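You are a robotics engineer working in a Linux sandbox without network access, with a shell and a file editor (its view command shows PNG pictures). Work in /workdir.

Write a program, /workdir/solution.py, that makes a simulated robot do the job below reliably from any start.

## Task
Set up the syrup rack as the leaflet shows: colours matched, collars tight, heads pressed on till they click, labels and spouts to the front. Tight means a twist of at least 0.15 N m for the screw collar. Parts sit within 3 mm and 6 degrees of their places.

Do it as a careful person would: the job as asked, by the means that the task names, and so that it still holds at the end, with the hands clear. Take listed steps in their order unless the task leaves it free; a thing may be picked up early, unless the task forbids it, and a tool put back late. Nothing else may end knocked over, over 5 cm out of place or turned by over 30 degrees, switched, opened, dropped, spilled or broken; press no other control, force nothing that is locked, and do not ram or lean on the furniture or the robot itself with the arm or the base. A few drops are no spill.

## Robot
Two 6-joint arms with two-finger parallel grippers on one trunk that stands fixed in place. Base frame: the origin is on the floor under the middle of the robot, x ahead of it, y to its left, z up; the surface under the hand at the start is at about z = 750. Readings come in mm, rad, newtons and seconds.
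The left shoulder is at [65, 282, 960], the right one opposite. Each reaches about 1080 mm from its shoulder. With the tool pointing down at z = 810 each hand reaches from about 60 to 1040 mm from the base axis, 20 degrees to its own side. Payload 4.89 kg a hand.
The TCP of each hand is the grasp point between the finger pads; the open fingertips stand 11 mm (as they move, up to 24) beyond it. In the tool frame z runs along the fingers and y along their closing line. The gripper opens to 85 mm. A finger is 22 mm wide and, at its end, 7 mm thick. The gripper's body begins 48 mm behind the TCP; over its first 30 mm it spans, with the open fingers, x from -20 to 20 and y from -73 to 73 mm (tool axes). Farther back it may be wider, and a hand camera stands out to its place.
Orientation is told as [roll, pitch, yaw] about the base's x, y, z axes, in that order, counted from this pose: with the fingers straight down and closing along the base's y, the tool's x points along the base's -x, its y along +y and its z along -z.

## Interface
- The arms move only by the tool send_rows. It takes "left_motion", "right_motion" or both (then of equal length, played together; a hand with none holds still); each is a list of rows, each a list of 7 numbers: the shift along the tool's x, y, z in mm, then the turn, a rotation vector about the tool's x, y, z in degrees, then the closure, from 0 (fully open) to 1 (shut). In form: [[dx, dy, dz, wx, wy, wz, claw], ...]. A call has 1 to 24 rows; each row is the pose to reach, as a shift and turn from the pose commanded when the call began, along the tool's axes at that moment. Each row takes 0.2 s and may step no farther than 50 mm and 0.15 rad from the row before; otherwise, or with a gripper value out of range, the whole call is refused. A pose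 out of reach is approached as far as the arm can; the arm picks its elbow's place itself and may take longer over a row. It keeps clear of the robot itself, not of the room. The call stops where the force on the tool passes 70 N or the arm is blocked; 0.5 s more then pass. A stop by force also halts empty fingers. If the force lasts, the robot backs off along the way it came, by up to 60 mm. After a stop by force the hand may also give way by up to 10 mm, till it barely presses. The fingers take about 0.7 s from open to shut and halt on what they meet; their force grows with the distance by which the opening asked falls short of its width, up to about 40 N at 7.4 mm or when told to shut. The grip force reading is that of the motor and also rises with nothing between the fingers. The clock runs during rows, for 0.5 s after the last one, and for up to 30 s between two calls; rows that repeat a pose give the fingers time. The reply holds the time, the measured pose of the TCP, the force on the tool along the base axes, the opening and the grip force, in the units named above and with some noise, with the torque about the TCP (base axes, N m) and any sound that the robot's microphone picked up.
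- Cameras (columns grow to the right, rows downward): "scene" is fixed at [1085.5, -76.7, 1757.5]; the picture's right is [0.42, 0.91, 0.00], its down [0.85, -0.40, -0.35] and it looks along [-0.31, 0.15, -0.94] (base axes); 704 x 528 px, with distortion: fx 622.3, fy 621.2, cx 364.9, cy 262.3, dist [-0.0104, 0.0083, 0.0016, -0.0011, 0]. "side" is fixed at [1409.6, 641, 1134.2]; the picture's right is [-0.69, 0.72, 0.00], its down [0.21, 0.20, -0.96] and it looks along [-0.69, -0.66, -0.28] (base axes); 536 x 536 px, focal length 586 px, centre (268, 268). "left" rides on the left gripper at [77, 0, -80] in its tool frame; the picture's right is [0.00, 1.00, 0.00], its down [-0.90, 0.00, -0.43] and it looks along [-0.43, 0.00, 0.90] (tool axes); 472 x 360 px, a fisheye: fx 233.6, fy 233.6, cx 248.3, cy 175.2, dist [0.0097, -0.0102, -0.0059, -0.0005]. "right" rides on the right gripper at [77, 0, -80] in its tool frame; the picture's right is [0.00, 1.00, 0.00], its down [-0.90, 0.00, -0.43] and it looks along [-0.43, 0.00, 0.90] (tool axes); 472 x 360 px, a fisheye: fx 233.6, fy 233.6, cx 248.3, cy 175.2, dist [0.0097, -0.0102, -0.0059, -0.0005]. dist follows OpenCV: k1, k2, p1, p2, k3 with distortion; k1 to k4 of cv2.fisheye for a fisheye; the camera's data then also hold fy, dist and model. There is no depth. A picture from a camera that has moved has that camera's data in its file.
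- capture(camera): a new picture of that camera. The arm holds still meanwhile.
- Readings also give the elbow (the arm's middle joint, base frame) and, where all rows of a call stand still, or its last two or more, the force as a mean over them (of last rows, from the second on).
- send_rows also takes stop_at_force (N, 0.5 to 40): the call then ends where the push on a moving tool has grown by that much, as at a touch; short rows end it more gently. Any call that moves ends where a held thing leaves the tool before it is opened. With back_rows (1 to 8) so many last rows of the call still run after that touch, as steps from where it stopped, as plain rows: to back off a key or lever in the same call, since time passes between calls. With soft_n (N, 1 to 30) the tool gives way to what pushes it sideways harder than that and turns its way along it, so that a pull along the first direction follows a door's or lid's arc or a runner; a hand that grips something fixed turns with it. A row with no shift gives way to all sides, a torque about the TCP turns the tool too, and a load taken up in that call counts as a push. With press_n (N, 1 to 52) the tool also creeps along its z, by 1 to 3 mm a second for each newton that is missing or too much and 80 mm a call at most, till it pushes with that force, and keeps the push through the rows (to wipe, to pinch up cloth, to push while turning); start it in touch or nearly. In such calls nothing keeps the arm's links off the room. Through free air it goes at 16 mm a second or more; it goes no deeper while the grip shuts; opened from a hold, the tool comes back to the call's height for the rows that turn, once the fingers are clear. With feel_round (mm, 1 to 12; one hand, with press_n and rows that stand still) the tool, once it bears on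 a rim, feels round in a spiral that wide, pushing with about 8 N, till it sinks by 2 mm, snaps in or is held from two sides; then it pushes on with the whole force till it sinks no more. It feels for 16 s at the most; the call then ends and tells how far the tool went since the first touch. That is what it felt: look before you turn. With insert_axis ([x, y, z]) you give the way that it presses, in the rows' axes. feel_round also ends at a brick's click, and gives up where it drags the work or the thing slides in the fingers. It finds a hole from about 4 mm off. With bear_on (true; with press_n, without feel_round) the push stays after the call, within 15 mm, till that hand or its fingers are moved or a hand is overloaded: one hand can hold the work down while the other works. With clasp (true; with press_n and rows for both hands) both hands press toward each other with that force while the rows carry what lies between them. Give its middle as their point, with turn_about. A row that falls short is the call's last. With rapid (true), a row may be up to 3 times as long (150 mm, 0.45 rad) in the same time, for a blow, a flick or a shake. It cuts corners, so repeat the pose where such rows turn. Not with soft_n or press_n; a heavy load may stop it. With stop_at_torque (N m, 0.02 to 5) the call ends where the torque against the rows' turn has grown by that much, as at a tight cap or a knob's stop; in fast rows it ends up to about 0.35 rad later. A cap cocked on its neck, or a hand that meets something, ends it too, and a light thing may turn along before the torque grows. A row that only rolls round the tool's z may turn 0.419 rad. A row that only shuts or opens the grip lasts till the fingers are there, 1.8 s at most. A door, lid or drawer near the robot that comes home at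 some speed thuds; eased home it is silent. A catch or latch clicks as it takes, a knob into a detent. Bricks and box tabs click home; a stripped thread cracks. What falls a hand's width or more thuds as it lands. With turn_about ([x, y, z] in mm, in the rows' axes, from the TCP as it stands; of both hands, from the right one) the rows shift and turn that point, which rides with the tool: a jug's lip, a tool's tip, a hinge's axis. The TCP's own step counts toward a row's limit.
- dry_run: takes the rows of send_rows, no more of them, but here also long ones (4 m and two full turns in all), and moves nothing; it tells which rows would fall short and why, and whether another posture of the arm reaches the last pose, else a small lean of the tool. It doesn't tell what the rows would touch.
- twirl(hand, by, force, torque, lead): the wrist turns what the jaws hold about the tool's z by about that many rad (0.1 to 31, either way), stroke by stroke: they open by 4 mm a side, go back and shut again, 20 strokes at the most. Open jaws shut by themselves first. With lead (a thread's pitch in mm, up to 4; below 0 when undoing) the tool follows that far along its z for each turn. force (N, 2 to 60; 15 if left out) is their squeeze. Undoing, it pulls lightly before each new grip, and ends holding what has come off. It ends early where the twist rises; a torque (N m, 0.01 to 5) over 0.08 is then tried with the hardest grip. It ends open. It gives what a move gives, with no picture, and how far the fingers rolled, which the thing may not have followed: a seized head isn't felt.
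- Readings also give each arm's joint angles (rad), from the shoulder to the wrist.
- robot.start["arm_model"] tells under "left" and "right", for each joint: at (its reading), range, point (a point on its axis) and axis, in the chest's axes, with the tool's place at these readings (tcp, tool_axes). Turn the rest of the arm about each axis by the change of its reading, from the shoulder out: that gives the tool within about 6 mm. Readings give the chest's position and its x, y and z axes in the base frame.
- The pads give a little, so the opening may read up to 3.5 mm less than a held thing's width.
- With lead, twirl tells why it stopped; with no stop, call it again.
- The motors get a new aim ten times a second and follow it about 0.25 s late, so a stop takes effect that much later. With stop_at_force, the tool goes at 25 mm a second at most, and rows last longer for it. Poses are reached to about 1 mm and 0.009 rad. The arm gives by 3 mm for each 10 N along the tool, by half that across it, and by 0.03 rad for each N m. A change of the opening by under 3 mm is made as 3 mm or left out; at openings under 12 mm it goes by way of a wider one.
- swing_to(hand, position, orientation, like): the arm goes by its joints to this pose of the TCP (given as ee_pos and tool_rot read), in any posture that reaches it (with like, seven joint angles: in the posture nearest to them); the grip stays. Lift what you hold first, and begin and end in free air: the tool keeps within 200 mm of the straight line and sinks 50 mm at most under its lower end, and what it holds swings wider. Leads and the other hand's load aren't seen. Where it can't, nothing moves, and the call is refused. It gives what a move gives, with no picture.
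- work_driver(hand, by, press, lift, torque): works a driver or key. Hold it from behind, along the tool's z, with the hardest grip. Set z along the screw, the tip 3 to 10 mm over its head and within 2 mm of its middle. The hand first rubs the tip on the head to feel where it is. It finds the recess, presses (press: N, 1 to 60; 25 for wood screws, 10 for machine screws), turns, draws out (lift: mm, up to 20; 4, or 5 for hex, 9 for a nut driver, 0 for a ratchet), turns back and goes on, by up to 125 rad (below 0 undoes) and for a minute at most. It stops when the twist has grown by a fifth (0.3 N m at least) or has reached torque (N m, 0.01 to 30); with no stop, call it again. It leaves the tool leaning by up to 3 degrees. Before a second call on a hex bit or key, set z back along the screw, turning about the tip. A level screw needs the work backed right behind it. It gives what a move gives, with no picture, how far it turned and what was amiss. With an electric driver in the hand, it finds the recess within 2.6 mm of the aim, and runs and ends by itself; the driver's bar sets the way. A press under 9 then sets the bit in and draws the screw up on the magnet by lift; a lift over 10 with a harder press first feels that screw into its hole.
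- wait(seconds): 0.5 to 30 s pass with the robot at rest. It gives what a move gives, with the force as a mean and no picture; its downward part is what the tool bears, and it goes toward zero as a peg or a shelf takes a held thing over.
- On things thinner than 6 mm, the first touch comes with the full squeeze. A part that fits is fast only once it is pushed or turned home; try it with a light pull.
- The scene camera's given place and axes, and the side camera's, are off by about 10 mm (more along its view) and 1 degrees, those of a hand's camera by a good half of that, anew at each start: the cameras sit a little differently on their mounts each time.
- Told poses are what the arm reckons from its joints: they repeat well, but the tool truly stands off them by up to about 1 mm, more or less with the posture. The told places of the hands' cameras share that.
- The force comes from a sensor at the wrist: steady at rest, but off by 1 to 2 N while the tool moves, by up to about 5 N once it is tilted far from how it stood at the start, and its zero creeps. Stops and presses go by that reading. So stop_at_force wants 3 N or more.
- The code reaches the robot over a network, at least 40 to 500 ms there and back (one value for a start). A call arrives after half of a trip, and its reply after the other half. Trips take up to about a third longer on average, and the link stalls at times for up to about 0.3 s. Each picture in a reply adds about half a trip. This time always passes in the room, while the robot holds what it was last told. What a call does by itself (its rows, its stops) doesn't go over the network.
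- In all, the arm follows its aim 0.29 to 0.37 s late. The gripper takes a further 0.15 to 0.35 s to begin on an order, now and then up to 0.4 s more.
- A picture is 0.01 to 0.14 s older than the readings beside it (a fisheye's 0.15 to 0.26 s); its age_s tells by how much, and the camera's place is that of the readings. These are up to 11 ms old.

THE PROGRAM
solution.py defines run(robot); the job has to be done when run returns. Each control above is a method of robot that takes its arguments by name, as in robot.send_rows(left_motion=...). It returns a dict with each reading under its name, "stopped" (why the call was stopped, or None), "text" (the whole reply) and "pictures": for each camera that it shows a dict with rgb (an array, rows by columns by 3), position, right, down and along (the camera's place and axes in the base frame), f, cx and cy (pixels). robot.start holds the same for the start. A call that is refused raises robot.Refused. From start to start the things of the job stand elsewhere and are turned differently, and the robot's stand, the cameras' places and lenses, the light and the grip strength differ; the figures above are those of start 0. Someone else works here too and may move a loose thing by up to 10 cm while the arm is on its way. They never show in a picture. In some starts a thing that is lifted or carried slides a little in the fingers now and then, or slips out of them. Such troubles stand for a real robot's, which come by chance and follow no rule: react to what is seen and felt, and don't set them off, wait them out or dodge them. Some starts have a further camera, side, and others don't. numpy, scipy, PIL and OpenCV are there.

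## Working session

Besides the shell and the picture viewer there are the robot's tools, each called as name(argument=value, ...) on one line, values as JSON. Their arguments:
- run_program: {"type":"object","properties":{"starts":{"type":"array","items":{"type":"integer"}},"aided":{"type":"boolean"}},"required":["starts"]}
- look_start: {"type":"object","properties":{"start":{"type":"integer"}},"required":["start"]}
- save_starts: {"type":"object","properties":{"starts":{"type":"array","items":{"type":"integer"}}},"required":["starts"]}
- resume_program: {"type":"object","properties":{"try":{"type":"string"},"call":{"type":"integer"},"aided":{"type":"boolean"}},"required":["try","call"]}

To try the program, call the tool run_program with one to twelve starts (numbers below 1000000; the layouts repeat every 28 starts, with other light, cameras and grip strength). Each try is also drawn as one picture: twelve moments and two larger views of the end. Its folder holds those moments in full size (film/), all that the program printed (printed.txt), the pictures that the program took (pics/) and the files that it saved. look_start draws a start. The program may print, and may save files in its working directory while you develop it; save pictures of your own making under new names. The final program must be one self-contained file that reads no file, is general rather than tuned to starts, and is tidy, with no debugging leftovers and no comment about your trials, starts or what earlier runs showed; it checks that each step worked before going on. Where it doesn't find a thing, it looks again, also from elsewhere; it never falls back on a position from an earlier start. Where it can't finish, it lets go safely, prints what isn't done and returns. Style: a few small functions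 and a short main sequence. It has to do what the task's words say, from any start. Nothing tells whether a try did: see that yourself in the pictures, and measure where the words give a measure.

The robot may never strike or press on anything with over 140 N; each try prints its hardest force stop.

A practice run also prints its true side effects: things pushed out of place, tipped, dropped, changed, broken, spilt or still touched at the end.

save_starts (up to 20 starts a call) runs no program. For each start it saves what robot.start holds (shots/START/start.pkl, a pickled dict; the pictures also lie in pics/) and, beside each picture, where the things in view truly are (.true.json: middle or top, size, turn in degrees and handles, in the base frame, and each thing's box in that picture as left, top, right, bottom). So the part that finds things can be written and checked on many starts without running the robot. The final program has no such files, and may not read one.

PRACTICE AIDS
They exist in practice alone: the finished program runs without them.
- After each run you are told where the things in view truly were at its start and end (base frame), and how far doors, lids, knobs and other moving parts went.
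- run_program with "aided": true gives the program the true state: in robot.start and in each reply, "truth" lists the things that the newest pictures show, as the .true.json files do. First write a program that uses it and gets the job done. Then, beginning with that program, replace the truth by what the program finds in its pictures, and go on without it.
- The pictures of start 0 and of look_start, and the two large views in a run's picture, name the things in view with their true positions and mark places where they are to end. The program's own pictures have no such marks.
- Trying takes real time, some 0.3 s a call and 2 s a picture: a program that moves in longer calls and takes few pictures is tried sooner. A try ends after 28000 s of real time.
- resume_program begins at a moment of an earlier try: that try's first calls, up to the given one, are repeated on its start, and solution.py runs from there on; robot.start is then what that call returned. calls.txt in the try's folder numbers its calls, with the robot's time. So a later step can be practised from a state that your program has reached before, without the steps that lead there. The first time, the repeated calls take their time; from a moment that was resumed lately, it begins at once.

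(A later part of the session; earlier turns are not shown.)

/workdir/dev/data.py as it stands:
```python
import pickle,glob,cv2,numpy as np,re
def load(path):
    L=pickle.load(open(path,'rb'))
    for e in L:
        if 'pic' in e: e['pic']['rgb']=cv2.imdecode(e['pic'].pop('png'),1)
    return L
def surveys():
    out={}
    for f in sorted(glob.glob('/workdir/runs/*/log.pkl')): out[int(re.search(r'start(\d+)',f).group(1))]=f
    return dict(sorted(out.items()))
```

```bash
cd /workdir; cat src/50_scene.py src/70_looking.py
```

```text
# ---------------------------------------------------------------- what stands where

REGION = (420, 1020), (-640, 640)
STAND_HOLES = grid([-85], [-72, 0, 72], [4])  # in the board's frame: where the tips of the pumps hang
HINT, SEEN, CLEAR, PLAIN = 0.2, 0.33, 0.47, 0.6  # rising ratings: worth a look, seen, clearly the thing, no better pose
MAT = 6  # the height of the draining boards
GROUND = grid(*[np.arange(*span, 5) for span in REGION], [TABLE]).reshape(np.ptp(REGION[0]) // 5, -1, 3)


def turns(headings, tilts=(0,), rolls=(0,)):
    return [turn(Z, a) @ turn(Y, b) @ turn(Z, c) for a, b, c in itertools.product(headings, tilts, rolls)]


STANDS = {"leaflet": turns(range(-30, 31, 6)), "board": turns(range(-30, 31, 6)), "rack": turns(range(0, 180, 8)),
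          "flask": turns(range(0, 90, 15)), "pump": turns([0]), "collar": turns([0]), "head": turns(circle(15))}
FALLEN = {"flask": turns(circle(15), (90, 72), (0, 45)) + turns(circle(20), (15, 35, 55), (0, 45)),
          "pump": turns(circle(4), [85]), "collar": turns([0]) + turns(circle(15), [90]),
          "head": turns(circle(15), (0, 180)) + turns(circle(15), [84], (13, 167)) + turns(circle(15), [31], [90])}
SMALL = ("pump", "collar", "head")
STEPS = {"leaflet": 20, "board": 14, "rack": 10, "flask": 10, "pump": 3, "collar": 4, "head": 3.5}


def upright(thing):
    return tilt_of(thing.pose) < 3


class Scene:
    def __init__(self):
        self.leaflet, self.board, self.rack = Thing("leaflet", "pale"), Thing("board", "pale"), Thing("rack", "dark")
        self.flasks, self.pumps, self.heads = ({colour: Thing(kind, colour) for colour in COLOURS[::-1]}
                                               for kind in ("flask", "pump", "head"))
        self.collars = {colour: Thing("collar", "dark") for colour in COLOURS[::-1]}
        self.things = [self.leaflet, self.board, self.rack]
        for group in (self.flasks, self.pumps, self.collars, self.heads):
            self.things += group.values()
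        self.room = None

    def besides(self, *these):
        return [thing for thing in self.things if thing.pose is not None and thing not in these]

    def stack(self, colour):
        """What has been put together in that colour's pocket, from the flask up."""
        return [group[colour] for group in (self.flasks, self.pumps, self.collars, self.heads) if group[colour].home]

    def riders(self):
        return [part for colour in COLOURS for part in self.stack(colour)]

    def searches(self, thing, anywhere):
        """Where and how the thing may rest, the likelier ways first: turns, spots and the freedom of a fit."""
        step, stands = STEPS[thing.kind], STANDS[thing.kind]
        table = grid(*[np.arange(*span, step) for span in REGION], [TABLE])
        if thing.kind not in SMALL:
            yield stands, table, FREE if thing.kind == "flask" else STANDING
        elif self.board.pose is not None:
            spots = STAND_HOLES if thing.kind == "pump" else grid(np.arange(-60, 126, step), np.arange(-115, 116, step), [0])
            yield stands, apply(self.board.pose, spots), STANDING
        if thing.kind == "flask" or (thing.kind in SMALL and anywhere):
            yield FALLEN[thing.kind], table + MAT / 2 * Z * (thing.kind in SMALL), FREE

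    def locate(self, thing, views, anywhere=False, near=None, avoid=()):
        """The pose at which the views show the thing best, and how well."""
        carried = self.riders() if thing is self.rack else []
        others, best, rating = self.besides(thing, *carried), None, 0
        if thing.pose is not None and not avoid:
            best = fit(thing, thing.pose, views, others + carried, STANDING if upright(thing) and not thing.fell else FREE)
            rating = rate([thing.at(best)], views, others + carried)
        for ways, spots, freedom in self.searches(thing, anywhere):
            for place in avoid:
                spots = spots[length((spots - place)[:, :2]) > 30]
            if near is not None:
                spots = spots[length((spots - near)[:, :2]) < 35 + thing.shape.girth]
            if len(spots) and (rating < PLAIN or thing.fell):
                pose, merit = search(thing, resting(thing.shape, ways), spots, views, others, STEPS[thing.kind], freedom)
                merit *= 0.65 if thing.kind in SMALL and anywhere and self.other_thing_at(pose[:3, 3]) else 1
                best, rating = (pose, merit) if merit > rating + 0.02 else (best, rating)
        return best, rating

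    def adopt(self, thing, pose, views):
        """Takes the thing to be there from now on; what stands nearly upright on the table is set quite so."""
        carried = self.riders() if thing is self.rack else []
        stand = resting(thing.shape, turns([heading_of(pose)]))[0]
        support = min((TABLE, TABLE + MAT), key=lambda height: abs(pose[2, 3] - stand[2, 3] - height))
        if tilt_of(pose) < {"rack": 2, "flask": 4, "collar": 10, "head": 10}.get(thing.kind, -1) and pose[2, 3] - stand[2, 3] < TABLE + 14:
            pose = fit(thing, shift(*pose[:2, 3], support) @ stand, views, self.besides(thing), STANDING)
        if carried and dot(pose[:3, 0], thing.pose[:3, 0]) < 0:
            pose = pose @ turn(Z, 180)
        for part in carried:
            part.pose = pose @ inv(thing.pose) @ part.pose
        thing.vouched = thing.pose is not None and length(pose[:3, 3] - thing.place) < 4
        thing.pose, thing.sure, thing.fell = pose, True, False
        thing.faces_known = bool(carried) or thing.kind not in ("flask", "rack")

    def find(self, thing, views):
        pose, rating = self.locate(thing, views)
        if rating > SEEN:
            self.adopt(thing, pose, views)
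        return rating

    def find_front(self, thing, views):
        """Turns the pose of a flask or the rack so that its front is the side with the label or the name plates."""
        sign, poses = (label_sign, turns(circle(90))) if thing.kind == "flask" else (plates_sign, turns(circle(180)))
        votes = [sum(sign(view, thing.pose @ pose, self.besides(thing)) for view in views) for pose in poses]
        thing.pose = thing.pose @ poses[np.argmax(votes)]
        thing.faces_known = max(votes) - sorted(votes)[-2] > 0.6 and max(votes) > -0.3

    def map_room(self, views):
        """For each spot of the table, how far it is to anything but bare wood and the things that are known."""
        spots = GROUND.reshape(-1, 3)
        wood, count = np.zeros(len(spots)), np.zeros(len(spots))
        for view in views:
            pixels = view.project(spots)
            seen = view.shows(pixels) & (view.pixel_size(spots) < 3) & ~hidden(spots + 2 * Z, view, self.besides())
            wood, count = wood + seen * view.sample(view.tint("wood"), pixels), count + seen
        under = np.any([thing.gap(spots + 10 * Z) < 8 for thing in (self.rack, *self.flasks.values())
                        if thing.pose is not None and thing.place[2] < TABLE + 60], 0)
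        bare = ((wood > 0.3 * count) | under).reshape(GROUND.shape[:2]).astype(np.uint8)
        bare = cv2.morphologyEx(bare, cv2.MORPH_CLOSE, np.ones((3, 3)))
        self.room = 5 * cv2.distanceTransform(np.pad(bare, 1), cv2.DIST_L2, 5)[1:-1, 1:-1]

    def other_thing_at(self, place):
        """Whether something that has no part in the job stood at this place from the start."""
        return self.room_at(place) == 0 and (self.board.pose is None or self.board.gap(place[None])[0] > 25)

    def room_at(self, points):
        cells = np.clip(np.round((points - GROUND[0, 0])[..., :2] / 5).astype(int), 0, np.array(self.room.shape) - 1)
        return self.room[cells[..., 0], cells[..., 1]]

# ---------------------------------------------------------------- looking

# For the right hand, mirrored for the left: the spot in view, and the heading, lean and length of the line of sight.
SURVEY = [((700, -300), 0, 25, 440), ((740, -280), 80, 30, 470), ((720, -260), 150, 10, 430),
          ((660, -260), 0, 0, 430), ((720, -300), -80, 30, 470), ((760, -20), 20, 18, 425)]
PARKED = np.array([420, -520, 1130])


def viewpoint(target, heading, lean, distance):
    """The pose of the tool whose camera has the target a little above the middle of its picture."""
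    return shift(*target) @ turn(Z, heading) @ turn(Y, -lean) @ shift(z=distance) @ turn(Y, 15) @ DOWN @ shift(-77, 0, 80)


def survey(hand):
    views, mirror = [], SIDES[hand.side]
    for spot, heading, lean, distance in SURVEY:
        hand.travel(viewpoint(np.r_[spot, TABLE] * mirror, heading * mirror[1], lean, distance))
        views.append(hand.look())
    return views


def look_around(hand, target, count, distance):
    """Pictures of the target from sides as different as the arm can reach."""
    poses = np.array([viewpoint(target, *way, distance) for way in grid(circle(20), (15, 25, 38))])
    joints, things = backward(hand.side, poses), hand.scene.besides(hand.load)
    usable = joint_room(joints) > 0.05
    usable[usable] = hand.clearance(joints[usable], OPEN, things, TABLE + 110) > 25
    poses = poses[usable]
    eyes = apply(poses, np.array([[77, 0, -80]]))[:, 0]
    chosen, views = [int(length(eyes - hand.pose[:3, 3]).argmin())] if len(poses) else [], []
    while 0 < len(chosen) < count:
        chosen.append(int(length(eyes[:, None] - eyes[chosen]).min(1).argmax()))
    for k in sorted(set(chosen), key=lambda k: joints[usable][k, 5]):
        hand.travel(poses[k])
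        views.append(hand.look())
    return views


def park(hand):
    pose = shift(*PARKED * SIDES[hand.side]) @ DOWN
    if length(hand.pose[:3, 3] - pose[:3, 3]) > 20:
        hand.travel(pose)


def alone(hand):
    """Gets the other hand out of this one's way."""
    park(hand.other)
    return hand


class Cell:
    """The robot's two hands and what they know of the table."""

    def __init__(self, robot):
        self.robot, self.scene = robot, Scene()
        self.hands = right, left = [Hand(robot, side, self.scene) for side in SIDES]
        right.other, left.other = left, right

    def holder(self, thing):
        return next((hand for hand in self.hands if hand.load is thing), None)

    def free_hands(self, place):
        return sorted((hand for hand in self.hands if not hand.load),
                      key=lambda hand: length(ARM_BASE * SIDES[hand.side] - place))

    def look_at(self, place, count, distance):
        return look_around(alone(self.free_hands(place)[0]), place, count, distance)

    def get_to_know(self):
        scene, views = self.scene, []
        for hand in self.hands:
            hand.glide(shift(z=60) @ hand.pose)
        for hand in self.hands:
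            own = survey(alone(hand))
            hand.camera_error = calibrate(own)
            views += own
        for thing in (scene.leaflet, scene.board, scene.rack, *scene.flasks.values()):
            scene.find(thing, views)
        if scene.board.sure:
            views += self.look_at(scene.board.place + 45 * scene.board.pose[:3, 0], 3, 290)
        for thing in scene.things:
            if thing.kind in SMALL:
                scene.find(thing, views)
        for thing in scene.things:
            if thing.sure and not thing.faces_known:
                scene.find_front(thing, views)
        scene.map_room(views)
        return True

    def hints(self, thing, views, tried):
        """Places worth a close look: where the thing was last, then what resembles it in ever more pictures."""
        if thing.pose is not None:
            yield thing.place
        hands = self.free_hands(Z if thing.pose is None else thing.place)
        for hand in [None] * bool(views) + hands:
            views += survey(alone(hand)) if hand else []
            for _ in range(3 if hand is hands[-1] else 1):
                pose, rating = self.scene.locate(thing, views, True, avoid=tried)
                if rating < (HINT if hand is hands[-1] else SEEN):
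                    break
                yield pose[:3, 3]

    def look_for(self, thing):
        scene, views, tried, finds = self.scene, [], [], []
        for place in self.hints(thing, views, tried):
            close = self.look_at(place, 4, 240 + 1.4 * thing.shape.girth)
            views += close
            if thing.kind in SMALL:
                scene.find(scene.board, views)
            finds.append((*scene.locate(thing, close, True, place, tried), close))
            tried.append(place)
            if finds[-1][1] > CLEAR:
                break
        pose, rating, close = max(finds, key=lambda find: find[1], default=(None, 0, None))
        if rating < SEEN:
            raise Trouble(f"the {thing} is nowhere to be seen")
        scene.adopt(thing, pose, close)
        if not thing.faces_known:
            scene.find_front(thing, views)

    def know(self, thing):
        """Makes sure that the thing's pose is known, and which side is its front."""
        if self.holder(thing):
            return
        if not thing.sure:
            self.look_for(thing)
        if not thing.faces_known and upright(thing):
            self.scene.find_front(thing, self.look_at(thing.place, 4, 260))


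def refit(view, things, others, reach):
    """The motion that lays these things, as one, on the picture's edges, and how well it shows them then."""
    first, *riders = things
    freedom = STANDING.copy() if upright(first) else FREE / 10
    freedom[5] *= 1e-3 if first.kind in ("pump", "collar") else 1
    motion = fit(first, first.pose, [view], others, freedom, reach, riders=riders) @ inv(first.pose)
    return motion, rate([thing.at(motion @ thing.pose) for thing in things], [view], others)


def confirm(scene, view, things):
    """Refits things that sit together to a new picture; it is trouble if that covers their place but doesn't show them."""
    if view.shows(view.project(apply(things[0].pose, things[0].shape.edges[:, 0]))).mean() < 0.1:
        return None
    tight, loose = (refit(view, things, scene.besides(*things), reach) for reach in (1.5, 5))
    motion, rating = loose if loose[1] > tight[1] + 0.06 else tight
    doubted = scene.rack if things[0].home else things[0]
    if rating < (0.42 if things[0] is scene.rack else 0.27) * (0.5 if doubted.vouched else 1):
        doubted.sure = False
        raise Trouble(f"the {things[0]} is not where it was")
    for thing in things if upright(things[0]) else ():
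        thing.pose = motion @ thing.pose
    return rating


def sight_head(view, head, others=()):
    """Measures where a head is and how it is turned, at the height that it is taken to have; gives its rating."""
    poses = head.pose @ np.array(turns(range(-24, 25, 4)))
    poses = poses[np.argmax(np.divide(*evidence(head, poses, [view], list(others), 1.2)))], head.pose
    fits = [head.at(fit(head, pose, [view], list(others), STANDING / 4, 3)) for pose in poses]
    ratings = [rate([each], [view], others) for each in fits]
    head.pose = fits[int(ratings[0] < ratings[1] + 0.04)].pose
    return max(ratings)
```

```bash
cd /workdir; cat src/90_job.py src/85_moves.py
```

```text
# ---------------------------------------------------------------- the steps of the leaflet
# Each step does the next thing that is needed, and answers True once it finds its work done.

LOOSE = 5  # how much higher a collar sits before it is screwed on
ON_STEM = 11  # how much higher a head is when the rim of its skirt rests on the stem
TWIST = 0.28


def right_flask(cell, colour):
    flask = cell.scene.flasks[colour]
    empty_hands(cell)
    cell.know(cell.scene.rack)
    cell.know(flask)
    return upright(flask) or stand_aside(cell, flask)


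def reach_shortfall(racks):
    """For each pose of the rack: by how much (mm) its farthest pocket lies beyond the easy reach of a hand."""
    pockets = apply(racks, grid(list(POCKETS.values()), [0], [0]))
    right, left = (length((pockets - ARM_BASE * mirror)[..., :2]).max(-1) for mirror in SIDES.values())
    return np.maximum(np.maximum(right - 875, left - 850), 0)


def rack_places(scene):
    """Poses for the rack, best first: better within reach of both hands, on bare table and near to where it stands."""
    rack = scene.rack
    ways = grid(np.arange(-160, 161, 8), np.arange(-160, 161, 8), np.arange(-90, 91, 6))
    poses = np.array([shift(x, y) @ rack.pose @ turn(Z, angle) for x, y, angle in ways])
    outline = grid(np.linspace(-115, 115, 13), [-43, 0, 43], [0])
    shortfall, room = reach_shortfall(poses), scene.room_at(apply(poses, outline)).min(1)
    costs = shortfall / 4 + length(ways[:, :2]) / 100 + np.abs(ways[:, 2]) / 90 + np.maximum(20 - room, 0) / 10
    usable, found = (room >= 10) & (shortfall < reach_shortfall(rack.pose) - 10), []
    for k in np.argsort(np.where(usable, costs, np.inf))[:min(600, usable.sum())]:
        way = apply(np.array(between(rack.pose, poses[k], 30)), outline) + 12 * Z
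        if len(found) < 20 and min(other.gap(way[len(way) // 3:]).min() for other in scene.besides(rack)) > 8:
            found.append(k)
    return poses[found], costs[found]


def set_up_rack(cell):
    """Brings the rack within reach of both hands, unless it is so already."""
    rack = cell.scene.rack
    empty_hands(cell)
    cell.know(rack)
    poses, costs = rack_places(cell.scene) if reach_shortfall(rack.pose) > 10 else ([], [])
    hand = fetch(cell, rack, poses, costs, [BY_TOP["rack"]])
    if not hand:
        return True
    hand.glide(shift(z=20) @ hand.goal @ inv(hand.hold), 15)
    lower(hand, hand.goal, 16, 8)
    release(hand, hand.goal, [rack])


def sits(part, goal, slack=3):
    """Whether the part is at its goal, or not yet all the way down."""
    off = part.place - goal[:3, 3]
    return length(off[:2]) < 6 and -6 < off[2] < 16 and tilt_of(part.pose) < slack


def release(hand, goal, *groups):
    """Lets the load go at its goal, and looks whether it and the things with it are as they should be."""
    part = hand.load
    leave(hand)
    part.pose = goal
    view = hand.look()
    try:
        for things in groups:
            confirm(hand.scene, view, things)
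    except Trouble:
        part.sure = part.fast
        raise


def seat_flask(cell, colour):
    scene, flask = cell.scene, cell.scene.flasks[colour]
    empty_hands(cell, flask)
    cell.know(scene.rack)
    cell.know(flask)
    goal, held = pocket(scene, colour), cell.holder(flask)
    flask.home = not held and sits(flask, goal) and abs(heading_of(inv(goal) @ flask.pose)) < 12
    if flask.home:
        return True
    if not held and not upright(flask):
        return stand_aside(cell, flask)
    hand, goal = take(cell, flask, [goal])
    hand.travel(shift(z=110) @ goal @ inv(hand.hold))
    under = [scene.rack, *scene.riders()]
    confirm(scene, hand.look(), under)
    insert(hand, pocket(scene, colour), 80, 12, 1.4, under)
    release(hand, pocket(scene, colour), under, [flask])


def bring(cell, part, colour, rise, spins):
    """Takes the part and holds it over its flask; gives the hand and the part's goal as measured from there."""
    scene = cell.scene
    aim = seat(scene, part, colour)
    hand, goal = take(cell, part, [aim @ spin for spin in spins])
    hand.travel(shift(z=rise) @ goal @ inv(hand.hold))
    confirm(scene, hand.look(), scene.stack(colour))
    return hand, seat(scene, part, colour) @ inv(aim) @ goal


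def is_home(cell, part, colour):
    empty_hands(cell, part)
    cell.know(cell.scene.rack)
    cell.know(part)
    part.home = part.fast or (not cell.holder(part) and sits(part, seat(cell.scene, part, colour), 12))
    return part.home


def insert_pump(cell, colour):
    pump = cell.scene.pumps[colour]
    if is_home(cell, pump, colour):
        return True
    hand, goal = bring(cell, pump, colour, 150, turns(circle(30)))
    under = cell.scene.stack(colour)
    insert(hand, goal, 140, 30, 1.5, under)
    release(hand, goal, under + [pump])


def put_on_collar(cell, collar, colour):
    hand, goal = bring(cell, collar, colour, 80, turns(circle(30)))
    under = cell.scene.stack(colour)
    insert(hand, goal, 66, 30, 1.5, under)
    height = collar.place[2] - goal[2, 3]
    if height > LOOSE + 4:  # it has caught on the pump's shoulder, where it might tip
        feel_in(hand, shift(z=-height) @ collar.pose, height + 3, height - 5, 1.2 * np.roll(SPIRAL[:19], -1, 0))
    release(hand, shift(z=LOOSE) @ goal, under + [collar])


def tighten_collar(cell, collar, colour):
    scene = cell.scene
    goal = shift(z=LOOSE + 17) @ seat(scene, collar, colour)
    hand, pose = from_above(cell, goal, BY_TOP["collar"], scene.besides(collar))
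    stand_by(hand, pose, BY_TOP["collar"].opening)
    confirm(scene, hand.look(), scene.stack(colour))
    pose[:2, 3] = collar.place[:2]
    if hand.feel(pose, 6, 5):
        leave(hand)
        raise Trouble(f"something is in the way over the {scene.flasks[colour]}")
    hand.reply = hand.robot.twirl(hand=hand.side, by=18, force=20, torque=TWIST, lead=3)
    collar.fast = "twist" in (hand.reply["stopped"] or "")
    leave(hand)
    collar.pose = seat(scene, collar, colour) @ shift(z=0 if collar.fast else LOOSE)
    confirm(scene, hand.look(), scene.stack(colour))


def fit_collar(cell, colour):
    collar = cell.scene.collars[colour]
    if not is_home(cell, collar, colour):
        return put_on_collar(cell, collar, colour)
    return collar.fast or tighten_collar(cell, collar, colour)


def press(hand, force):
    """Presses straight down and eases off again."""
    free = hand.push
    hand.feel(shift(z=-30) @ hand.pose, min(force, 40), 2)
    if force > 40:
        hand.send([hand.pose] * 8, press_n=force)
    for _ in range(4):
        if hand.push > free + 3:
            hand.glide(shift(z=(hand.push - free) / 2.4) @ hand.pose, 8)


def aim_at_stem(hand, goal, colour):
    """Finds the stem's height by touch and then, from just above it, the head's place over it; gives the head's goal."""
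    scene, head = hand.scene, hand.load
    gauge(hand, goal, ON_STEM + 15, 5, ON_STEM)
    hand.settle_at(shift(z=ON_STEM + 3) @ goal @ inv(hand.hold))
    view, (_, *under) = hand.look(), scene.stack(colour)
    sight_head(view, head)
    hand.hold = inv(hand.pose) @ head.pose
    motion, _ = refit(view, under, [head], 3)
    for thing in under:
        thing.pose = motion @ thing.pose
    return seat(scene, head, colour)


def face_front(hand, goal):
    """Turns the head in the fingers about its own axis till the spout points to the front."""
    head = hand.load
    hand.glide(head.pose @ turn(Z, heading_of(inv(head.pose) @ goal)) @ inv(hand.hold), 12)


def check_head(hand, head, colour):
    """Lets the head go and looks whether it stays on its stem, and how it is turned."""
    if hand.load:
        leave(hand)
    head.pose = shift(*seat(hand.scene, head, colour)[:3, 3] + 6 * (not head.fast) * Z) @ turn(Z, heading_of(head.pose))
    if sight_head(hand.look(), head) < HINT and not head.fast:
        head.sure, head.home = False, False
        raise Trouble(f"the {head} did not stay on its stem")


def put_on_head(cell, head, colour):
    hand, goal = bring(cell, head, colour, 60, [np.eye(4)])
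    goal = aim_at_stem(hand, goal, colour)
    insert(hand, goal, ON_STEM + 3, ON_STEM - 2.1, 1.0, cell.scene.stack(colour)[1:])
    sight_head(hand.look(), head)
    hand.hold = inv(hand.pose) @ head.pose
    face_front(hand, goal)
    press(hand, 40)
    check_head(hand, head, colour)


def press_head(cell, head, colour):
    """Presses on the head's top with the tips of the shut fingers, and feels whether it is then all the way down."""
    hand, home = from_above(cell, shift(z=12 + 24) @ seat(cell.scene, head, colour), BY_TOP["head"], cell.scene.besides(head))
    stand_by(hand, home, 0)
    for hard in (True, False):
        touched = hand.feel(shift(z=-5) @ home, 5)
        if touched and hard:
            press(hand, 50)
            hand.glide(shift(z=5) @ hand.pose, 8)
    head.fast = touched and hand.pose[2, 3] - home[2, 3] < 2.5
    hand.glide(shift(z=STANDOFF - 15) @ home, 15)
    hand.spread(BY_TOP["head"].opening)
    check_head(hand, head, colour)


def turn_head(cell, head, colour):
    goal = seat(cell.scene, head, colour)
    hand, manner, grip, _ = plan(cell, head, [goal], [0], [BY_TOP["head"]]) or [None] * 4
    if hand is None:
        raise Trouble(f"no hand has a free grip on the {head}")
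    stand_by(hand, head.pose @ grip, manner.opening)
    sight_head(hand.look(), head)
    if abs(heading_of(inv(goal) @ head.pose)) > 3:
        close_on(hand, head, manner, grip, goal)
        face_front(hand, goal)
        check_head(hand, head, colour)


def fit_head(cell, colour):
    head = cell.scene.heads[colour]
    if not is_home(cell, head, colour):
        return put_on_head(cell, head, colour)
    if not head.fast:
        return press_head(cell, head, colour)
    return abs(heading_of(inv(cell.scene.rack.pose) @ head.pose)) < 3.5 or turn_head(cell, head, colour)


def clear_hands(cell):
    empty_hands(cell)
    for hand in cell.hands:
        park(hand)
    return True


# ---------------------------------------------------------------- the job

def persist(step, cell, *arguments):
    """Repeats the step till its work is done; tells whether that came about."""
    for _ in range(12):
        try:
            if step(cell, *arguments):
                return True
        except (Trouble, cell.robot.Refused) as trouble:
            print(trouble)
    return False


def assemble(cell):
    for colour in COLOURS:
        persist(right_flask, cell, colour)
    persist(set_up_rack, cell)
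    colours = COLOURS
    for step, part in ((seat_flask, "flask"), (insert_pump, "pump"), (fit_collar, "collar"), (fit_head, "head")):
        done = [colour for colour in colours if persist(step, cell, colour)]
        for colour in set(colours) - set(done):
            print(f"Not done: the {colour} set, from its {part} on.")
        colours = done


def run(robot):
    cell = Cell(robot)
    if persist(Cell.get_to_know, cell):
        assemble(cell)
    else:
        print("Not done: the whole rack, since the table could not be looked over.")
    if not persist(clear_hands, cell):
        print("Not done: the hands are not clear.")

# ---------------------------------------------------------------- taking and placing

LATTICE = grid(range(-3, 4), range(-3, 4)) @ [[1, 0, 0], [0.5, 0.866, 0]]
SPIRAL = LATTICE[np.argsort(length(LATTICE))[:37]]
POCKET_DEPTH = 28


def stand_by(hand, pose, opening):
    """Goes to where the fingers point at that pose from a little way off."""
    hand.opening = hand.parting = opening
    alone(hand).travel(pose @ shift(z=-STANDOFF))


def leave(hand, distance=STANDOFF):
    hand.let_go()
    hand.glide(hand.pose @ shift(z=-distance), 15)


def close_on(hand, thing, manner, grip, goal):
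    """Comes in from the stand-off and shuts the fingers, which have to find the thing's width."""
    hand.glide(thing.pose @ grip @ shift(z=15 - STANDOFF))
    touched = hand.feel(thing.pose @ grip, 6, 5)
    if not touched:
        hand.settle_at(thing.pose @ grip)
        if manner.low and hand.feel(shift(z=-10) @ hand.pose, 4, 1):
            hand.glide(shift(z=2.5) @ hand.pose)
            grip = inv(thing.pose) @ hand.pose
        hand.spread(0)
    if touched or not manner.widths[0] < hand.width < manner.widths[1]:
        thing.sure = False
        thing.failed_grips.append(thing.pose @ grip)
        thing.missed_at += [thing.place] * (hand.width < 3)
        leave(hand)
        raise Trouble(f"the fingers did not get the {thing}")
    hand.load, hand.hold, hand.manner, hand.origin, hand.goal = thing, inv(grip), manner, thing.pose, goal


def fetch(cell, thing, goals, costs, manners):
    """Picks the thing up so that it can be brought to one of the goals; gives the hand, or None if there is no way."""
    chosen, planned = plan(cell, thing, goals, costs, manners), thing.place
    if chosen:
        hand, manner, grip, goal = chosen
        stand_by(hand, thing.pose @ grip, manner.opening)
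        confirm(hand.scene, hand.look(), [thing])
        if length(planned - thing.place) > 6:
            raise Trouble(f"the {thing} has shifted")
        close_on(hand, thing, manner, grip, goal)
        hand.glide(shift(z=manner.lift) @ hand.pose, 15)
        return hand


def stand_aside(cell, thing):
    """Stands the thing upright on a free spot; failing that it moves it there as it lies, or else a neighbour."""
    loose = [other for other in cell.scene.things if other.kind in ANYHOW and other.sure and not other.home
             and length(other.place - thing.place) < 200]
    for each in sorted(loose, key=lambda other: length(other.place - thing.place)):
        for attitude in attitudes(each):
            hand = fetch(cell, each, *free_spots(cell.scene, each, attitude), [BY_TOP[each.kind], *ANYHOW[each.kind]])
            if hand:
                return set_down(hand, hand.goal)
    thing.sure = False
    raise Trouble(f"no hand has a free grip on the {thing}")


def take(cell, thing, goals):
    """Gets the thing into a hand that can bring it to one of the goals; gives the hand and that goal."""
    hand, costs, manner = cell.holder(thing), np.zeros(len(goals)), BY_TOP[thing.kind]
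    if hand:
        goal = easiest(hand, goals, costs)
        if goal is not None and hand.manner is manner:
            hand.goal = goal
            return alone(hand), goal
        put_away(hand)
    else:
        hand = fetch(cell, thing, goals, costs, [manner])
        if hand:
            return hand, hand.goal
        stand_aside(cell, thing)
    raise Trouble(f"the {thing} has to be taken anew")


def lower(hand, goal, start, beyond):
    """Brings the load straight down from that height over its goal till it touches; tells how high it is then."""
    hand.settle_at(shift(z=start) @ goal @ inv(hand.hold))
    if not hand.feel(shift(z=-start - beyond) @ hand.pose, 16 if hand.load.kind == "rack" else 5):
        hand.glide(shift(z=start + beyond) @ hand.pose, 15)
        hand.scene.rack.sure = hand.load is hand.scene.rack
        raise Trouble(f"there is nothing under the {hand.load}")
    return hand.load.place[2] - goal[2, 3]


def gauge(hand, goal, start, aside, rim):
    """Touches the rim beside the load's place, of known height, and so feels how far the load has slid in the fingers."""
    height = lower(hand, shift(*aside * hand.pose[:3, 1]) @ goal, start, 0)
    hand.load.pose = shift(z=rim - height) @ hand.load.pose
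    hand.hold = inv(hand.pose) @ hand.load.pose


def feel_in(hand, goal, start, sunk, offsets):
    """Lowers the load at spots round about its goal; tells whether it got below the height sunk at one of them."""
    for offset in offsets:
        height = lower(hand, shift(*offset) @ goal, start, 5.5)
        if height < sunk:
            return True
        start = min(start, height + 3)
    return False


def insert(hand, goal, start, sunk, pitch, under):
    """Lowers the load into its place. If it meets a rim, a look makes sure of what is under it before it feels about."""
    part, before = hand.load, under[0].place
    if feel_in(hand, goal, start, sunk, pitch * SPIRAL[:7 if part.kind == "head" else 1]):
        return
    hand.glide(shift(z=goal[2, 3] + start - part.place[2]) @ hand.pose, 15)
    confirm(hand.scene, hand.look(), under)
    goal = shift(*under[0].place - before) @ goal
    if part.kind == "flask":
        gauge(hand, goal, start, 9, POCKET_DEPTH)
        start = POCKET_DEPTH + 4
    if not feel_in(hand, goal, start, sunk, pitch * SPIRAL):
        put_away(hand)
        raise Trouble(f"the {part} does not go into its place")


def set_down(hand, goal):
    thing, in_stand = hand.load, hand.load.kind == "pump" and tilt_of(goal) < 10
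    start = 145 if in_stand else 60 if thing.kind == "flask" else 30
    hand.travel(shift(z=start + 5) @ goal @ inv(hand.hold))
    if in_stand:
        feel_in(hand, goal, start, 30, 1.5 * SPIRAL)
    lower(hand, goal, min(start, thing.place[2] - goal[2, 3] + 2), 14)
    leave(hand)
    thing.pose, thing.sure = goal, False


def put_away(hand):
    """Sets the load down where it is safe and out of the way, or else where it came from."""
    thing = hand.load
    if thing.fast:
        return leave(hand)
    goal = None if thing.kind in ("rack", "pump") else easiest(hand, *free_spots(hand.scene, thing))
    set_down(alone(hand), hand.origin if goal is None else goal)


def empty_hands(cell, keep=None):
    for hand in cell.hands:
        if hand.load and (hand.load is not keep or keep.fast):
            put_away(hand)
```

```bash
cd /workdir; cat src/80_handling.py src/60_hand.py src/35_body.py
```

```text
# ---------------------------------------------------------------- choosing grips and places

STANDOFF = 75


def grips(rolls, leans, points, backs, cost=0):
    """Poses of the tool in a thing's frame that come at a point of it, each with a cost for hanging back."""
    return [(shift(*point) @ turn(Z, roll) @ turn(Y, lean) @ DOWN @ shift(z=-back), cost + (back - backs[0]) / 8)
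            for roll, lean, point, back in itertools.product(rolls, leans, points, backs)]


class Manner:
    """How a thing is taken: the widths between the pads, the opening to come with, the lift that frees it, the grips."""

    def __init__(self, widths, opening, lift, ways, low=False):
        self.widths, self.opening, self.lift = widths, opening, lift
        self.low = low  # the fingertips have to skim the ground
        self.grips, self.costs = map(np.array, zip(*ways))


def head_grips(leans, back):
    """The spout must lie between the fingers, and is best turned away from the camera, where it would hide the stem."""
    return [way for rolls, cost in (((242, 255, 270, 285, 298), 0), ((62, 118), 1), ((75, 90, 105), 3))
            for way in grips(rolls, leans, [3 * Z], [back], cost)]


def both_ways(*leans):
    return [sign * lean for lean in leans for sign in (1, -1)]


LEANS = range(-90, 91, 15)
BY_TOP = {
    "flask": Manner((46, 54), 68, 45, grips(circle(90), LEANS, (32 * Z, 8 * Z), (0, 8, 15))),
    "pump": Manner((12, 20), 40, 135, grips(circle(15), range(-30, 31, 10), [-3 * Z], [22])
                   + grips(circle(15), both_ways(45, 60, 75), [5 * Z], [18], 8)),
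    "collar": Manner((31, 39), 54, 35, grips(circle(15), range(-20, 21, 10), [0 * Z], [17])),
    "head": Manner((21, 29), 46, 35, head_grips(range(-30, 31, 10), 19)),
    "rack": Manner((16, 24), 42, 20, grips((90, 270), range(-20, 21, 10), (-35 * X, 35 * X), [20])),
}
ANYHOW = {  # less exact grips, good enough to move a thing that has fallen over or is hemmed in
    "flask": [Manner((46, 68), 78, 45, grips([roll for roll in circle(15) if roll % 90], LEANS, np.outer((32, 8, -20), Z), (0, 8), 12))],
    "pump": [Manner((12, 20), 40, 40, grips(circle(15), both_ways(45, 65, 85, 105, 125), [-30 * Z], [19]))],
    "collar": [Manner((31, 39), 54, 30, grips(circle(15), both_ways(30, 45, 60, 90, 120), [4 * Z], [18]))],
    "head": [Manner((21, 29), 46, 30, head_grips(both_ways(45, 60), 17)),
             Manner((21, 29), 40, 30, [(turn(X, 90) @ grip, cost) for grip, cost in grips((0, 180), circle(15), [0 * Z], (20, 24))]),
             Manner((47, 57), 64, 30, grips(both_ways(13, 167), range(-120, 121, 15), [4 * Z - 14 * Y], [19], 3), low=True),
             Manner((14, 22), 38, 30, grips(circle(15), both_ways(105, 120, 135, 150, 165), [-8 * Z], [21]))],
}


def awkwardness(hand, poses, manner, things, floor=TABLE):
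    """For each pose of the tool, a cost for its tilt and for nearness to things and the arm's limits; inf if too near."""
    stations = np.stack([poses @ shift(z=-back) for back in (0, 18, 42, STANDOFF)]
                        + [shift(z=share * manner.lift) @ poses for share in (0.4, 1)], 1)
    joints = backward(hand.side, stations)
    room, gap = joint_room(joints).min(1), np.full(len(poses), -1.0)
    room[np.abs(joints - joints[:, :1]).max((1, 2)) > 1] = -1
    if (room > 0).any():
        gap[room > 0] = hand.clearance(joints[room > 0], manner.opening, things, floor, empty=True).min(1)
    tilt = np.degrees(np.arccos(np.clip(-poses[:, 2, 2], -1, 1)))
    cost = np.maximum(9 - gap, 0) ** 2 / 6 + np.maximum(0.3 - room, 0) * 15 + tilt / 20 + (tilt / 45) ** 3
    return np.where(gap > 1, cost, np.inf)


def plan(cell, thing, goals, costs, manners):
    """The best hand, manner, grip and goal for bringing the thing to one of the goals; None if there is no way."""
    flask = thing.kind == "flask"
    others, floor, best, least = cell.scene.besides(thing), TABLE + 7 * flask, None, np.inf
    for manner, hand in itertools.product(manners, cell.hands):
        poses = thing.pose @ manner.grips
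        at_start = (manner.costs + awkwardness(hand, poses, manner, others + [thing] * flask, floor)
                    + sum(10 * (np.abs((poses - failed) * [1, 1, 1, 0.01]).max((1, 2)) < 0.3) for failed in thing.failed_grips))
        usable = [k for k in np.argsort(at_start)[:40] if at_start[k] < least]
        for goal, cost in zip(goals, costs):
            if usable and cost + at_start.min() < least:
                total = cost + at_start[usable] + awkwardness(hand, goal @ manner.grips[usable], manner, others, floor)
                if total.min() < least:
                    best, least = (hand, manner, manner.grips[usable[total.argmin()]], goal), total.min()
    return best


def pocket(scene, colour):
    return scene.rack.pose @ shift(POCKETS[colour], 0, IN_POCKET)


def seat(scene, part, colour):
    """The part's pose on what stands in that colour's pocket, turned like the rack."""
    below = [thing for thing in scene.stack(colour) if thing is not part]
    height = pocket(scene, colour)[2, 3] + SEATS[part.kind]
    return shift(*below[-1].place[:2], height) @ turn(Z, heading_of(scene.rack.pose))


def attitudes(thing):
    """How the thing may be set aside: upright unless it is a pump; if it has fallen over, on its side or as it lies."""
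    leans = (90, -90, 0) if tilt_of(thing.pose) > 135 else (0,) if tilt_of(thing.pose) > 65 else ()
    return [np.eye(4)] * (thing.kind != "pump") + [shift(*-thing.place) @ thing.pose @ turn(Y, lean) for lean in leans]


def free_spots(scene, thing, attitude=np.eye(4)):
    """Poses in which the thing could wait on the bare table or the board, with their costs."""
    rests = resting(thing.shape, turns(circle(30)) @ attitude)
    spots = GROUND[::5, ::5].reshape(-1, 3)
    spots = spots[scene.room_at(spots) >= 48]
    if thing.kind in SMALL and scene.board.pose is not None:
        spots = np.r_[spots, apply(scene.board.pose, grid(range(20, 96, 25), range(-75, 76, 25), [0]))]
    gaps = np.min([other.gap(spots + 10 * Z) for other in scene.besides(thing, scene.board)]
                  + [other.gap(spots + 120 * Z) for other in scene.besides(thing)], 0)
    spots, gaps, chosen = spots[gaps > 55], gaps[gaps > 55], {}
    for mirror in SIDES.values():
        costs = (np.maximum(130 - gaps, 0) / 15 + length(spots - scene.rack.place) / 200
                 + np.maximum(length((spots - ARM_BASE * mirror)[:, :2]) - 740, 0) / 20)
        chosen.update({k: min(costs[k], chosen.get(k, np.inf)) for k in np.argsort(costs)[:30:5]})
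    return [shift(*spots[k]) @ rest for k in chosen for rest in rests], np.repeat(list(chosen.values()), len(rests))


def easiest(hand, goals, costs):
    """The goal to which the hand can best bring its load; None if there is none."""
    if len(goals):
        total = costs + awkwardness(hand, np.array(goals) @ inv(hand.hold), hand.manner, hand.scene.besides(hand.load))
        return goals[total.argmin()] if np.isfinite(total.min()) else None


def from_above(cell, pose, manner, things):
    """The hand that best reaches that place with its fingers straight down, and the tool's pose for it."""
    poses = pose @ np.array(turns(circle(15))) @ DOWN
    costs = np.array([awkwardness(hand, poses, manner, things) + length(hand.pose[:3, 3] - pose[:3, 3]) / 50
                      - poses[:, :3, 0] @ hand.pose[:3, 0] for hand in cell.hands])
    if np.isinf(costs.min()):
        raise Trouble("no hand reaches the flask from above")
    which, k = np.unravel_index(costs.argmin(), costs.shape)
    return cell.hands[which], poses[k]

# ---------------------------------------------------------------- moving a hand

OPEN = 85.0
OVERHEAD = TABLE + 185  # a hand and its load stay above this while they travel
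SLOPES = np.array([Z] + [Z + slope * turn(Z, angle)[:3, 0] for slope in (0.3, 0.7) for angle in circle(45)])


class Trouble(Exception):
    """A step did not go as planned; it may go better after another look."""


def between(start, end, step):
    """Poses along the straight way, no more than step mm and a small turn apart."""
    way = np.r_[end[:3, 3] - start[:3, 3], six_of(end @ inv(start))[3:]]
    count = int(max(length(way[:3]) / step, length(way[3:]) / (0.003 * step))) + 1
    poses = [nudge(way * k / count) @ shift(*-start[:3, 3]) @ start for k in range(1, count + 1)]
    return [shift(*start[:3, 3]) @ pose for pose in poses]


class Hand:
    def __init__(self, robot, side, scene):
        self.robot, self.side, self.scene, self.reply = robot, side, scene, robot.start
        self.opening = self.parting = OPEN  # the opening asked for now, and the one that frees the load
        self.camera_error = np.zeros(6)
        self.load = self.hold = self.manner = None  # the thing in the fingers, its pose in the tool's frame, how it is held
        self.origin = self.goal = None  # where that was taken from, and where it is to go
        self.other = None

    @property
    def pose(self):
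        return tool_pose(self.side, self.reply)

    @property
    def width(self):
        return self.reply[self.side + "_gripper_width"]

    @property
    def push(self):
        return self.reply[self.side + "_wrist_force"][2]

    def send(self, poses, **options):
        """Goes through these poses and comes to rest; tells whether something stopped it."""
        poses, start = [*poses, *[poses[-1]] * 3], self.pose
        for first in range(0, len(poses), 20):
            rows = [[*six_of(inv(start) @ pose) * np.repeat([1, 180 / np.pi], 3), 1 - self.opening / OPEN]
                    for pose in poses[first:first + 20]]
            self.reply = self.robot.send_rows(**{self.side + "_motion": np.array(rows).tolist()}, **options)
            start = poses[min(first + 20, len(poses)) - 1]
            self.mind_load()
            if self.reply["stopped"]:
                return True
            if "out of reach" in self.reply["text"]:
                raise Trouble(f"the {self.side} hand fell short of its aim")
        return False

    def mind_load(self):
        if self.load:
            self.load.pose = self.pose @ self.hold
            self.load.fast |= self.load.kind == "head" and "snap" in (self.reply.get("heard") or "")
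            if self.width < 3 or "left the tool" in (self.reply["stopped"] or ""):
                lost, self.load, self.opening = self.load, None, self.parting
                over_goal = length((lost.place - self.goal[:3, 3])[:2]) < 15
                lost.pose = self.goal if over_goal else shift(z=TABLE) @ resting(lost.shape, [lost.pose])[0]
                lost.sure, lost.fell = lost.fast, not lost.fast
                raise Trouble(f"the {lost} slipped out of the fingers")

    def glide(self, pose, step=25):
        if self.send(between(self.pose, pose, step)):
            raise Trouble(f"the {self.side} hand was stopped on its way")

    def settle_at(self, pose):
        self.glide(pose, 15)
        if length(self.pose[:3, 3] - pose[:3, 3]) > 0.3:
            self.glide(pose)

    def feel(self, pose, force, step=1.5):
        """Goes there slowly, unless it touches something; tells whether it did."""
        return self.send(between(self.pose, pose, max(step, length(pose[:3, 3] - self.pose[:3, 3]) / 16)), stop_at_force=force)

    def spread(self, opening):
        self.opening = opening
        self.send([self.pose])

    def let_go(self):
        self.load = None
        self.spread(self.parting)

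    def look(self):
        picture = self.robot.capture(camera=self.side)["pictures"][self.side]
        return View(picture, robot_balls(self.reply), self.camera_error)

    def gap(self, points):
        """The distance from each point to this arm."""
        middles, radii = body_balls(self.side, backward(self.side, self.pose), self.width)
        return (cdist(points.reshape(-1, 3), middles) - radii).min(1).reshape(points.shape[:-1])

    def clearance(self, joints, opening, things, floor=TABLE, empty=False):
        """For each posture, the least gap between the arm with its load and these things or the floor."""
        extra = CAMERA_BALLS
        if self.load and not empty:
            extra = np.r_[extra, np.c_[apply(self.hold, self.load.shape.balls[:, :3]), self.load.shape.balls[:, 3]]]
        middles, radii = body_balls(self.side, joints, opening, extra)
        return (np.min([middles[..., 2] - floor] + [thing.gap(middles) for thing in things], 0) - radii).min(-1)

    def ascent(self, pose, opening, things):
        """Postures that lead up from there on the clearest slope, and the index from which they are overhead."""
        ways = np.tile(pose, (len(SLOPES), 32, 1, 1))
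        ways[..., :3, 3] += SLOPES[:, None] * np.arange(0, 480, 15)[:, None]
        best, least = None, np.inf
        for slope, joints in zip(SLOPES, backward(self.side, ways)):
            sound = np.r_[True, (joint_room(joints[1:]) > -0.05) & (np.abs(np.diff(joints, axis=0)).max(1) < 0.5), False]
            joints = joints[:sound.argmin()]
            overhead = self.clearance(joints, opening, [], OVERHEAD) > 0
            if overhead.any():
                first = overhead.argmax()
                gaps = self.clearance(joints[:first + 1], opening, things)
                cost = np.mean(np.maximum(15 - gaps, 0) ** 2) + 4 * length(slope) + max(first + 8 - len(joints), 0)
                if cost < least:
                    best, least = (joints, first), cost
        if best is None:
            raise Trouble(f"the {self.side} hand has no way up")
        return best

    def route(self, pose):
        """Postures that lead there over the things on the table."""
        if joint_room(backward(self.side, pose)) < -0.05:
            raise Trouble(f"the {self.side} hand can't reach where it has to go")
        things, opening = [self.other, *self.scene.besides(self.load)], self.width if self.load else self.opening
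        (up, first), (down, last) = (self.ascent(end, opening, things) for end in (self.pose, pose))
        for more in range(0, 16, 3):
            up_part, down_part = up[:first + more + 1], down[:last + more + 1]
            across = np.linspace(up_part[-1], down_part[-1], 2 + int(np.abs(up_part[-1] - down_part[-1]).max() / 0.02))
            gaps = self.clearance(across, opening, things, OVERHEAD - 50)
            if gaps.min() > min(25, gaps[0] - 2, gaps[-1] - 2):
                return np.concatenate([up_part, across, down_part[::-1]])
        raise Trouble(f"the {self.side} hand has no clear way")

    def travel(self, pose):
        way = self.route(pose)
        poses = forward(self.side, way)[0]
        turned = Rotation.from_matrix(np.swapaxes(poses[:-1, :3, :3], 1, 2) @ poses[1:, :3, :3]).magnitude()
        rows = np.r_[0, np.cumsum(np.maximum(length(np.diff(poses[:, :3, 3], axis=0)) / 38, turned / 0.12) + 1e-9)]
        paces = np.minimum(1, 0.35 * np.arange(1, int(rows[-1]) + 5))
        paces = np.cumsum(np.minimum(paces, paces[::-1]))
        postures = np.array([np.interp(paces * rows[-1] / paces[-1], rows, joint) for joint in way.T]).T
        if self.send(list(forward(self.side, postures)[0])):
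            raise Trouble(f"the {self.side} hand was stopped on its way")

# ---------------------------------------------------------------- the arms' joints and bulk

SIDES = {"right": np.array([1, 1, 1]), "left": np.array([1, -1, 1])}  # the left arm is the right one's mirror image
ARM_BASE = np.array([60, -420, 960])
UPPER_ARM, FOREARM, WRIST_ASIDE, WRIST, TOOL = 425, 392, 134, 100, 242
JOINT_RANGE = np.array([(-2.8, 2.8), (-1.5, 1.85), (0.16, 2.7), (-1.05, 4.6), (0.4, 2.75), (-2.95, 2.95)])


def outward_and_aside(heading):
    cos, sin = np.cos(heading), np.sin(heading)
    return cos * X + sin * Y, cos * Y - sin * X


def forward(side, joints):
    """The tool's pose, and a chain of points from the elbow to the wrist."""
    heading, shoulder, elbow, first, second, roll = np.moveaxis(joints[..., None], -2, 0)
    out, aside = outward_and_aside(heading)
    bend = ARM_BASE + UPPER_ARM * (np.sin(shoulder) * out + np.cos(shoulder) * Z)
    end = bend + FOREARM * (np.sin(shoulder + elbow) * out + np.cos(shoulder + elbow) * Z)
    link = np.cos(shoulder + elbow - first) * out - np.sin(shoulder + elbow - first) * Z
    wrist = end + WRIST_ASIDE * aside + WRIST * link
    z = np.cos(second) * aside + np.sin(second) * np.cross(aside, link)
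    x = -np.cos(roll) * link - np.sin(roll) * np.cross(z, link)
    x, z, place = (vector * SIDES[side] for vector in (x, z, wrist + TOOL * z))
    pose = np.tile(np.eye(4), (*joints.shape[:-1], 1, 1))
    pose[..., :3, :] = np.stack([x, np.cross(z, x), z, place], -1)
    chain = [bend + share * (end - bend) for share in np.linspace(0, 1, 7)]
    chain += [end + WRIST_ASIDE / 2 * aside, end + WRIST_ASIDE * aside, wrist]
    return pose, np.stack(chain, -2) * SIDES[side]


def backward(side, pose):
    """The joint angles for a pose of the tool, elbow up; nan where it is out of reach."""
    x, _, z, place = np.moveaxis(pose[..., :3, :] * SIDES[side][:, None], -1, 0)
    wrist = place - TOOL * z - ARM_BASE
    with np.errstate(invalid="ignore"):
        heading = np.arctan2(wrist[..., 1], wrist[..., 0]) - np.arcsin(WRIST_ASIDE / length(wrist[..., :2]))
        out, aside = outward_and_aside(heading[..., None])
        link = unit(np.cross(z, aside))
        end = wrist - WRIST * link - WRIST_ASIDE * aside
        elbow = np.arccos((dot(end, end) - UPPER_ARM ** 2 - FOREARM ** 2) / (2 * UPPER_ARM * FOREARM))
    shoulder = (np.arctan2(dot(end, out), end[..., 2])
                - np.arctan2(FOREARM * np.sin(elbow), UPPER_ARM + FOREARM * np.cos(elbow)))
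    first = shoulder + elbow - np.arctan2(-link[..., 2], dot(link, out))
    roll = np.arctan2(dot(np.cross(x, link), z), -dot(link, x))
    return np.stack([heading, shoulder, elbow, first, np.arccos(np.clip(dot(z, aside), -1, 1)), roll], -1)


def joint_room(joints):
    """How far (rad) the nearest joint is from the end of its range; negative where the pose can't be had."""
    return np.nan_to_num(np.minimum(joints - JOINT_RANGE[:, 0], JOINT_RANGE[:, 1] - joints).min(-1), nan=-1)


def finger_balls(opening):
    """Balls (x, y, z, radius in the tool's frame) that fill the fingers and their links."""
    half = opening / 2
    tip = np.sqrt(57.5 ** 2 - (half - 5.7) ** 2) - 33
    balls = [(x, half + 4, tip - back, 4) for x in (-7, 0, 7) for back in (4, 11, 18, 25, 32)]
    for x in (-6, 6):
        balls += [(x, half + 9, tip - 43, 9), (x, half + 21, tip - 51, 10), (x, half / 2 + 40, tip / 2 - 62, 13),
                  (x * 1.5, half / 2 + 11, tip / 2 - 58, 11), (x, 55 + half / 8, -64 - half / 2, 15)]
    return np.concatenate([balls, np.array(balls) * [1, -1, 1, 1]])


PALM_BALLS = np.array([(0, y, -68, 20) for y in (-24, 0, 24)] + [(0, 0, z, 44) for z in (-115, -145, -175, -205)]
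                      + [(-44, y, z, 15) for y in (-8, 8) for z in (-94, -110)])
CAMERA_BALLS = np.array([(77, -14, -90, 26), (77, 14, -90, 26), (50, 0, -112, 26)])


def body_balls(side, joints, opening, extra=CAMERA_BALLS):
    """Middles and radii of balls that fill the arm from the elbow on."""
    pose, chain = forward(side, joints)
    hand = np.concatenate([finger_balls(opening), PALM_BALLS, extra])
    return np.concatenate([apply(pose, hand[:, :3]), chain], -2), np.r_[hand[:, 3], np.full(chain.shape[-2], 62)]


def tool_pose(side, reply):
    pose = shift(*reply[side + "_ee_pos"])
    pose[:3, :3] = Rotation.from_euler("xyz", reply[side + "_tool_rot"]).as_matrix()
    return pose @ DOWN


def robot_balls(reply):
    both = [body_balls(side, backward(side, tool_pose(side, reply)), reply[side + "_gripper_width"]) for side in SIDES]
    return [np.concatenate(column) for column in zip(*both)]
```

```bash
cd /workdir; cat dev/env.py; cat dev/par.sh; cat dev/tail.py | head -120
```

```text
import sys,time,glob,os,pickle,types; sys.path.insert(0,'/workdir/dev')
for _f in sorted(glob.glob('/workdir/src/*.py')): exec(compile(open(_f).read(),_f,'exec'))
from data import *; from mont import *
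np.set_printoptions(precision=2,suppress=True,linewidth=200)
def views_of(s):
    L=load(surveys()[s]); f=f'/workdir/cache/cal{s}.pkl'; T={}
    for e in L:
        for t in e['truth']: T.setdefault((t['name'],tuple(t['centre'])),t)
    L=L[1:]
    if not os.path.exists(f):
        pickle.dump({c:calibrate([View(e['pic'],robot_balls(e['read']),np.zeros(6)) for e in L if e['tag']=='survey' and e['cam']==c]) for c in SIDES},open(f,'wb'))
    E=pickle.load(open(f,'rb')); V=[]
    for e in L:
        v=View(e['pic'],robot_balls(e['read']),E[e['cam']]); v.tag=e['tag']; v.read=e['read']; v.camera=e['cam']; V.append(v)
    return V,list(T.values())
FL={'vanilla':'cream','caramel':'orange','mint':'green'}
def true_things(T):
    out=[]
    for t in T:
        n=t['name']; P=shift(*t['centre'])@turn(Z,t.get('yaw',0)); w=n.split()
        if n=='syrup rack': th=Thing('rack','dark',P)
        elif w[-1]=='flask': th=Thing('flask',FL[w[0]],P)
        elif w[-1]=='pump': th=Thing('pump',w[0],P@shift(z=48))
        elif w[-1]=='head': th=Thing('head',w[0],P@shift(y=14))
        elif w[-1]=='collar': th=Thing('collar','dark',P)
        elif n.startswith('wide'): th=Thing('board','pale',shift(*t['centre'][:2],756)@turn(Z,t['yaw']-90))
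        elif n=='leaflet': th=Thing('leaflet','pale',shift(*t['centre'][:2],750)@turn(Z,t['yaw']-90)@shift(96.5-74,0,132.6))
        else: continue
        th.t=t; out.append(th)
    return out
def overlay(v,things,scale=3,about=None,size=60,col=(0,0,255)):
    im=cv2.resize(v.rgb[...,::-1],None,fx=scale,fy=scale,interpolation=cv2.INTER_CUBIC)
    for th in things:
        _,_,p,m,l=th.shape.outline(th.pose[None],v.eye); ok=~np.any([o.hides(p,v.eye) for o in things],0)
        for u in (v.project(p[ok])+.5)*scale-.5: cv2.circle(im,tuple(np.round(u*16).astype(int)),14,col,-1,cv2.LINE_AA,4)
    if about is not None:
        c=((v.project(np.array([about],float))[0]+.5)*scale).astype(int); r=size*scale
        im=cv2.copyMakeBorder(im,2*r,2*r,2*r,2*r,cv2.BORDER_CONSTANT); c=np.clip(c,-r,np.array(im.shape[1::-1])-3*r)+2*r
        im=im[c[1]-r:c[1]+r,c[0]-r:c[0]+r]
    return im
#!/bin/bash
cd /workdir; export OMP_NUM_THREADS=1 OPENBLAS_NUM_THREADS=1; f=$1; shift
python3 $f 0 "$@" > /tmp/a.txt 2>&1 & python3 $f 1 "$@" > /tmp/b.txt 2>&1; wait; cat /tmp/a.txt /tmp/b.txt | tr -s ' 'cat: dev/tail.py: No such file or directory
```

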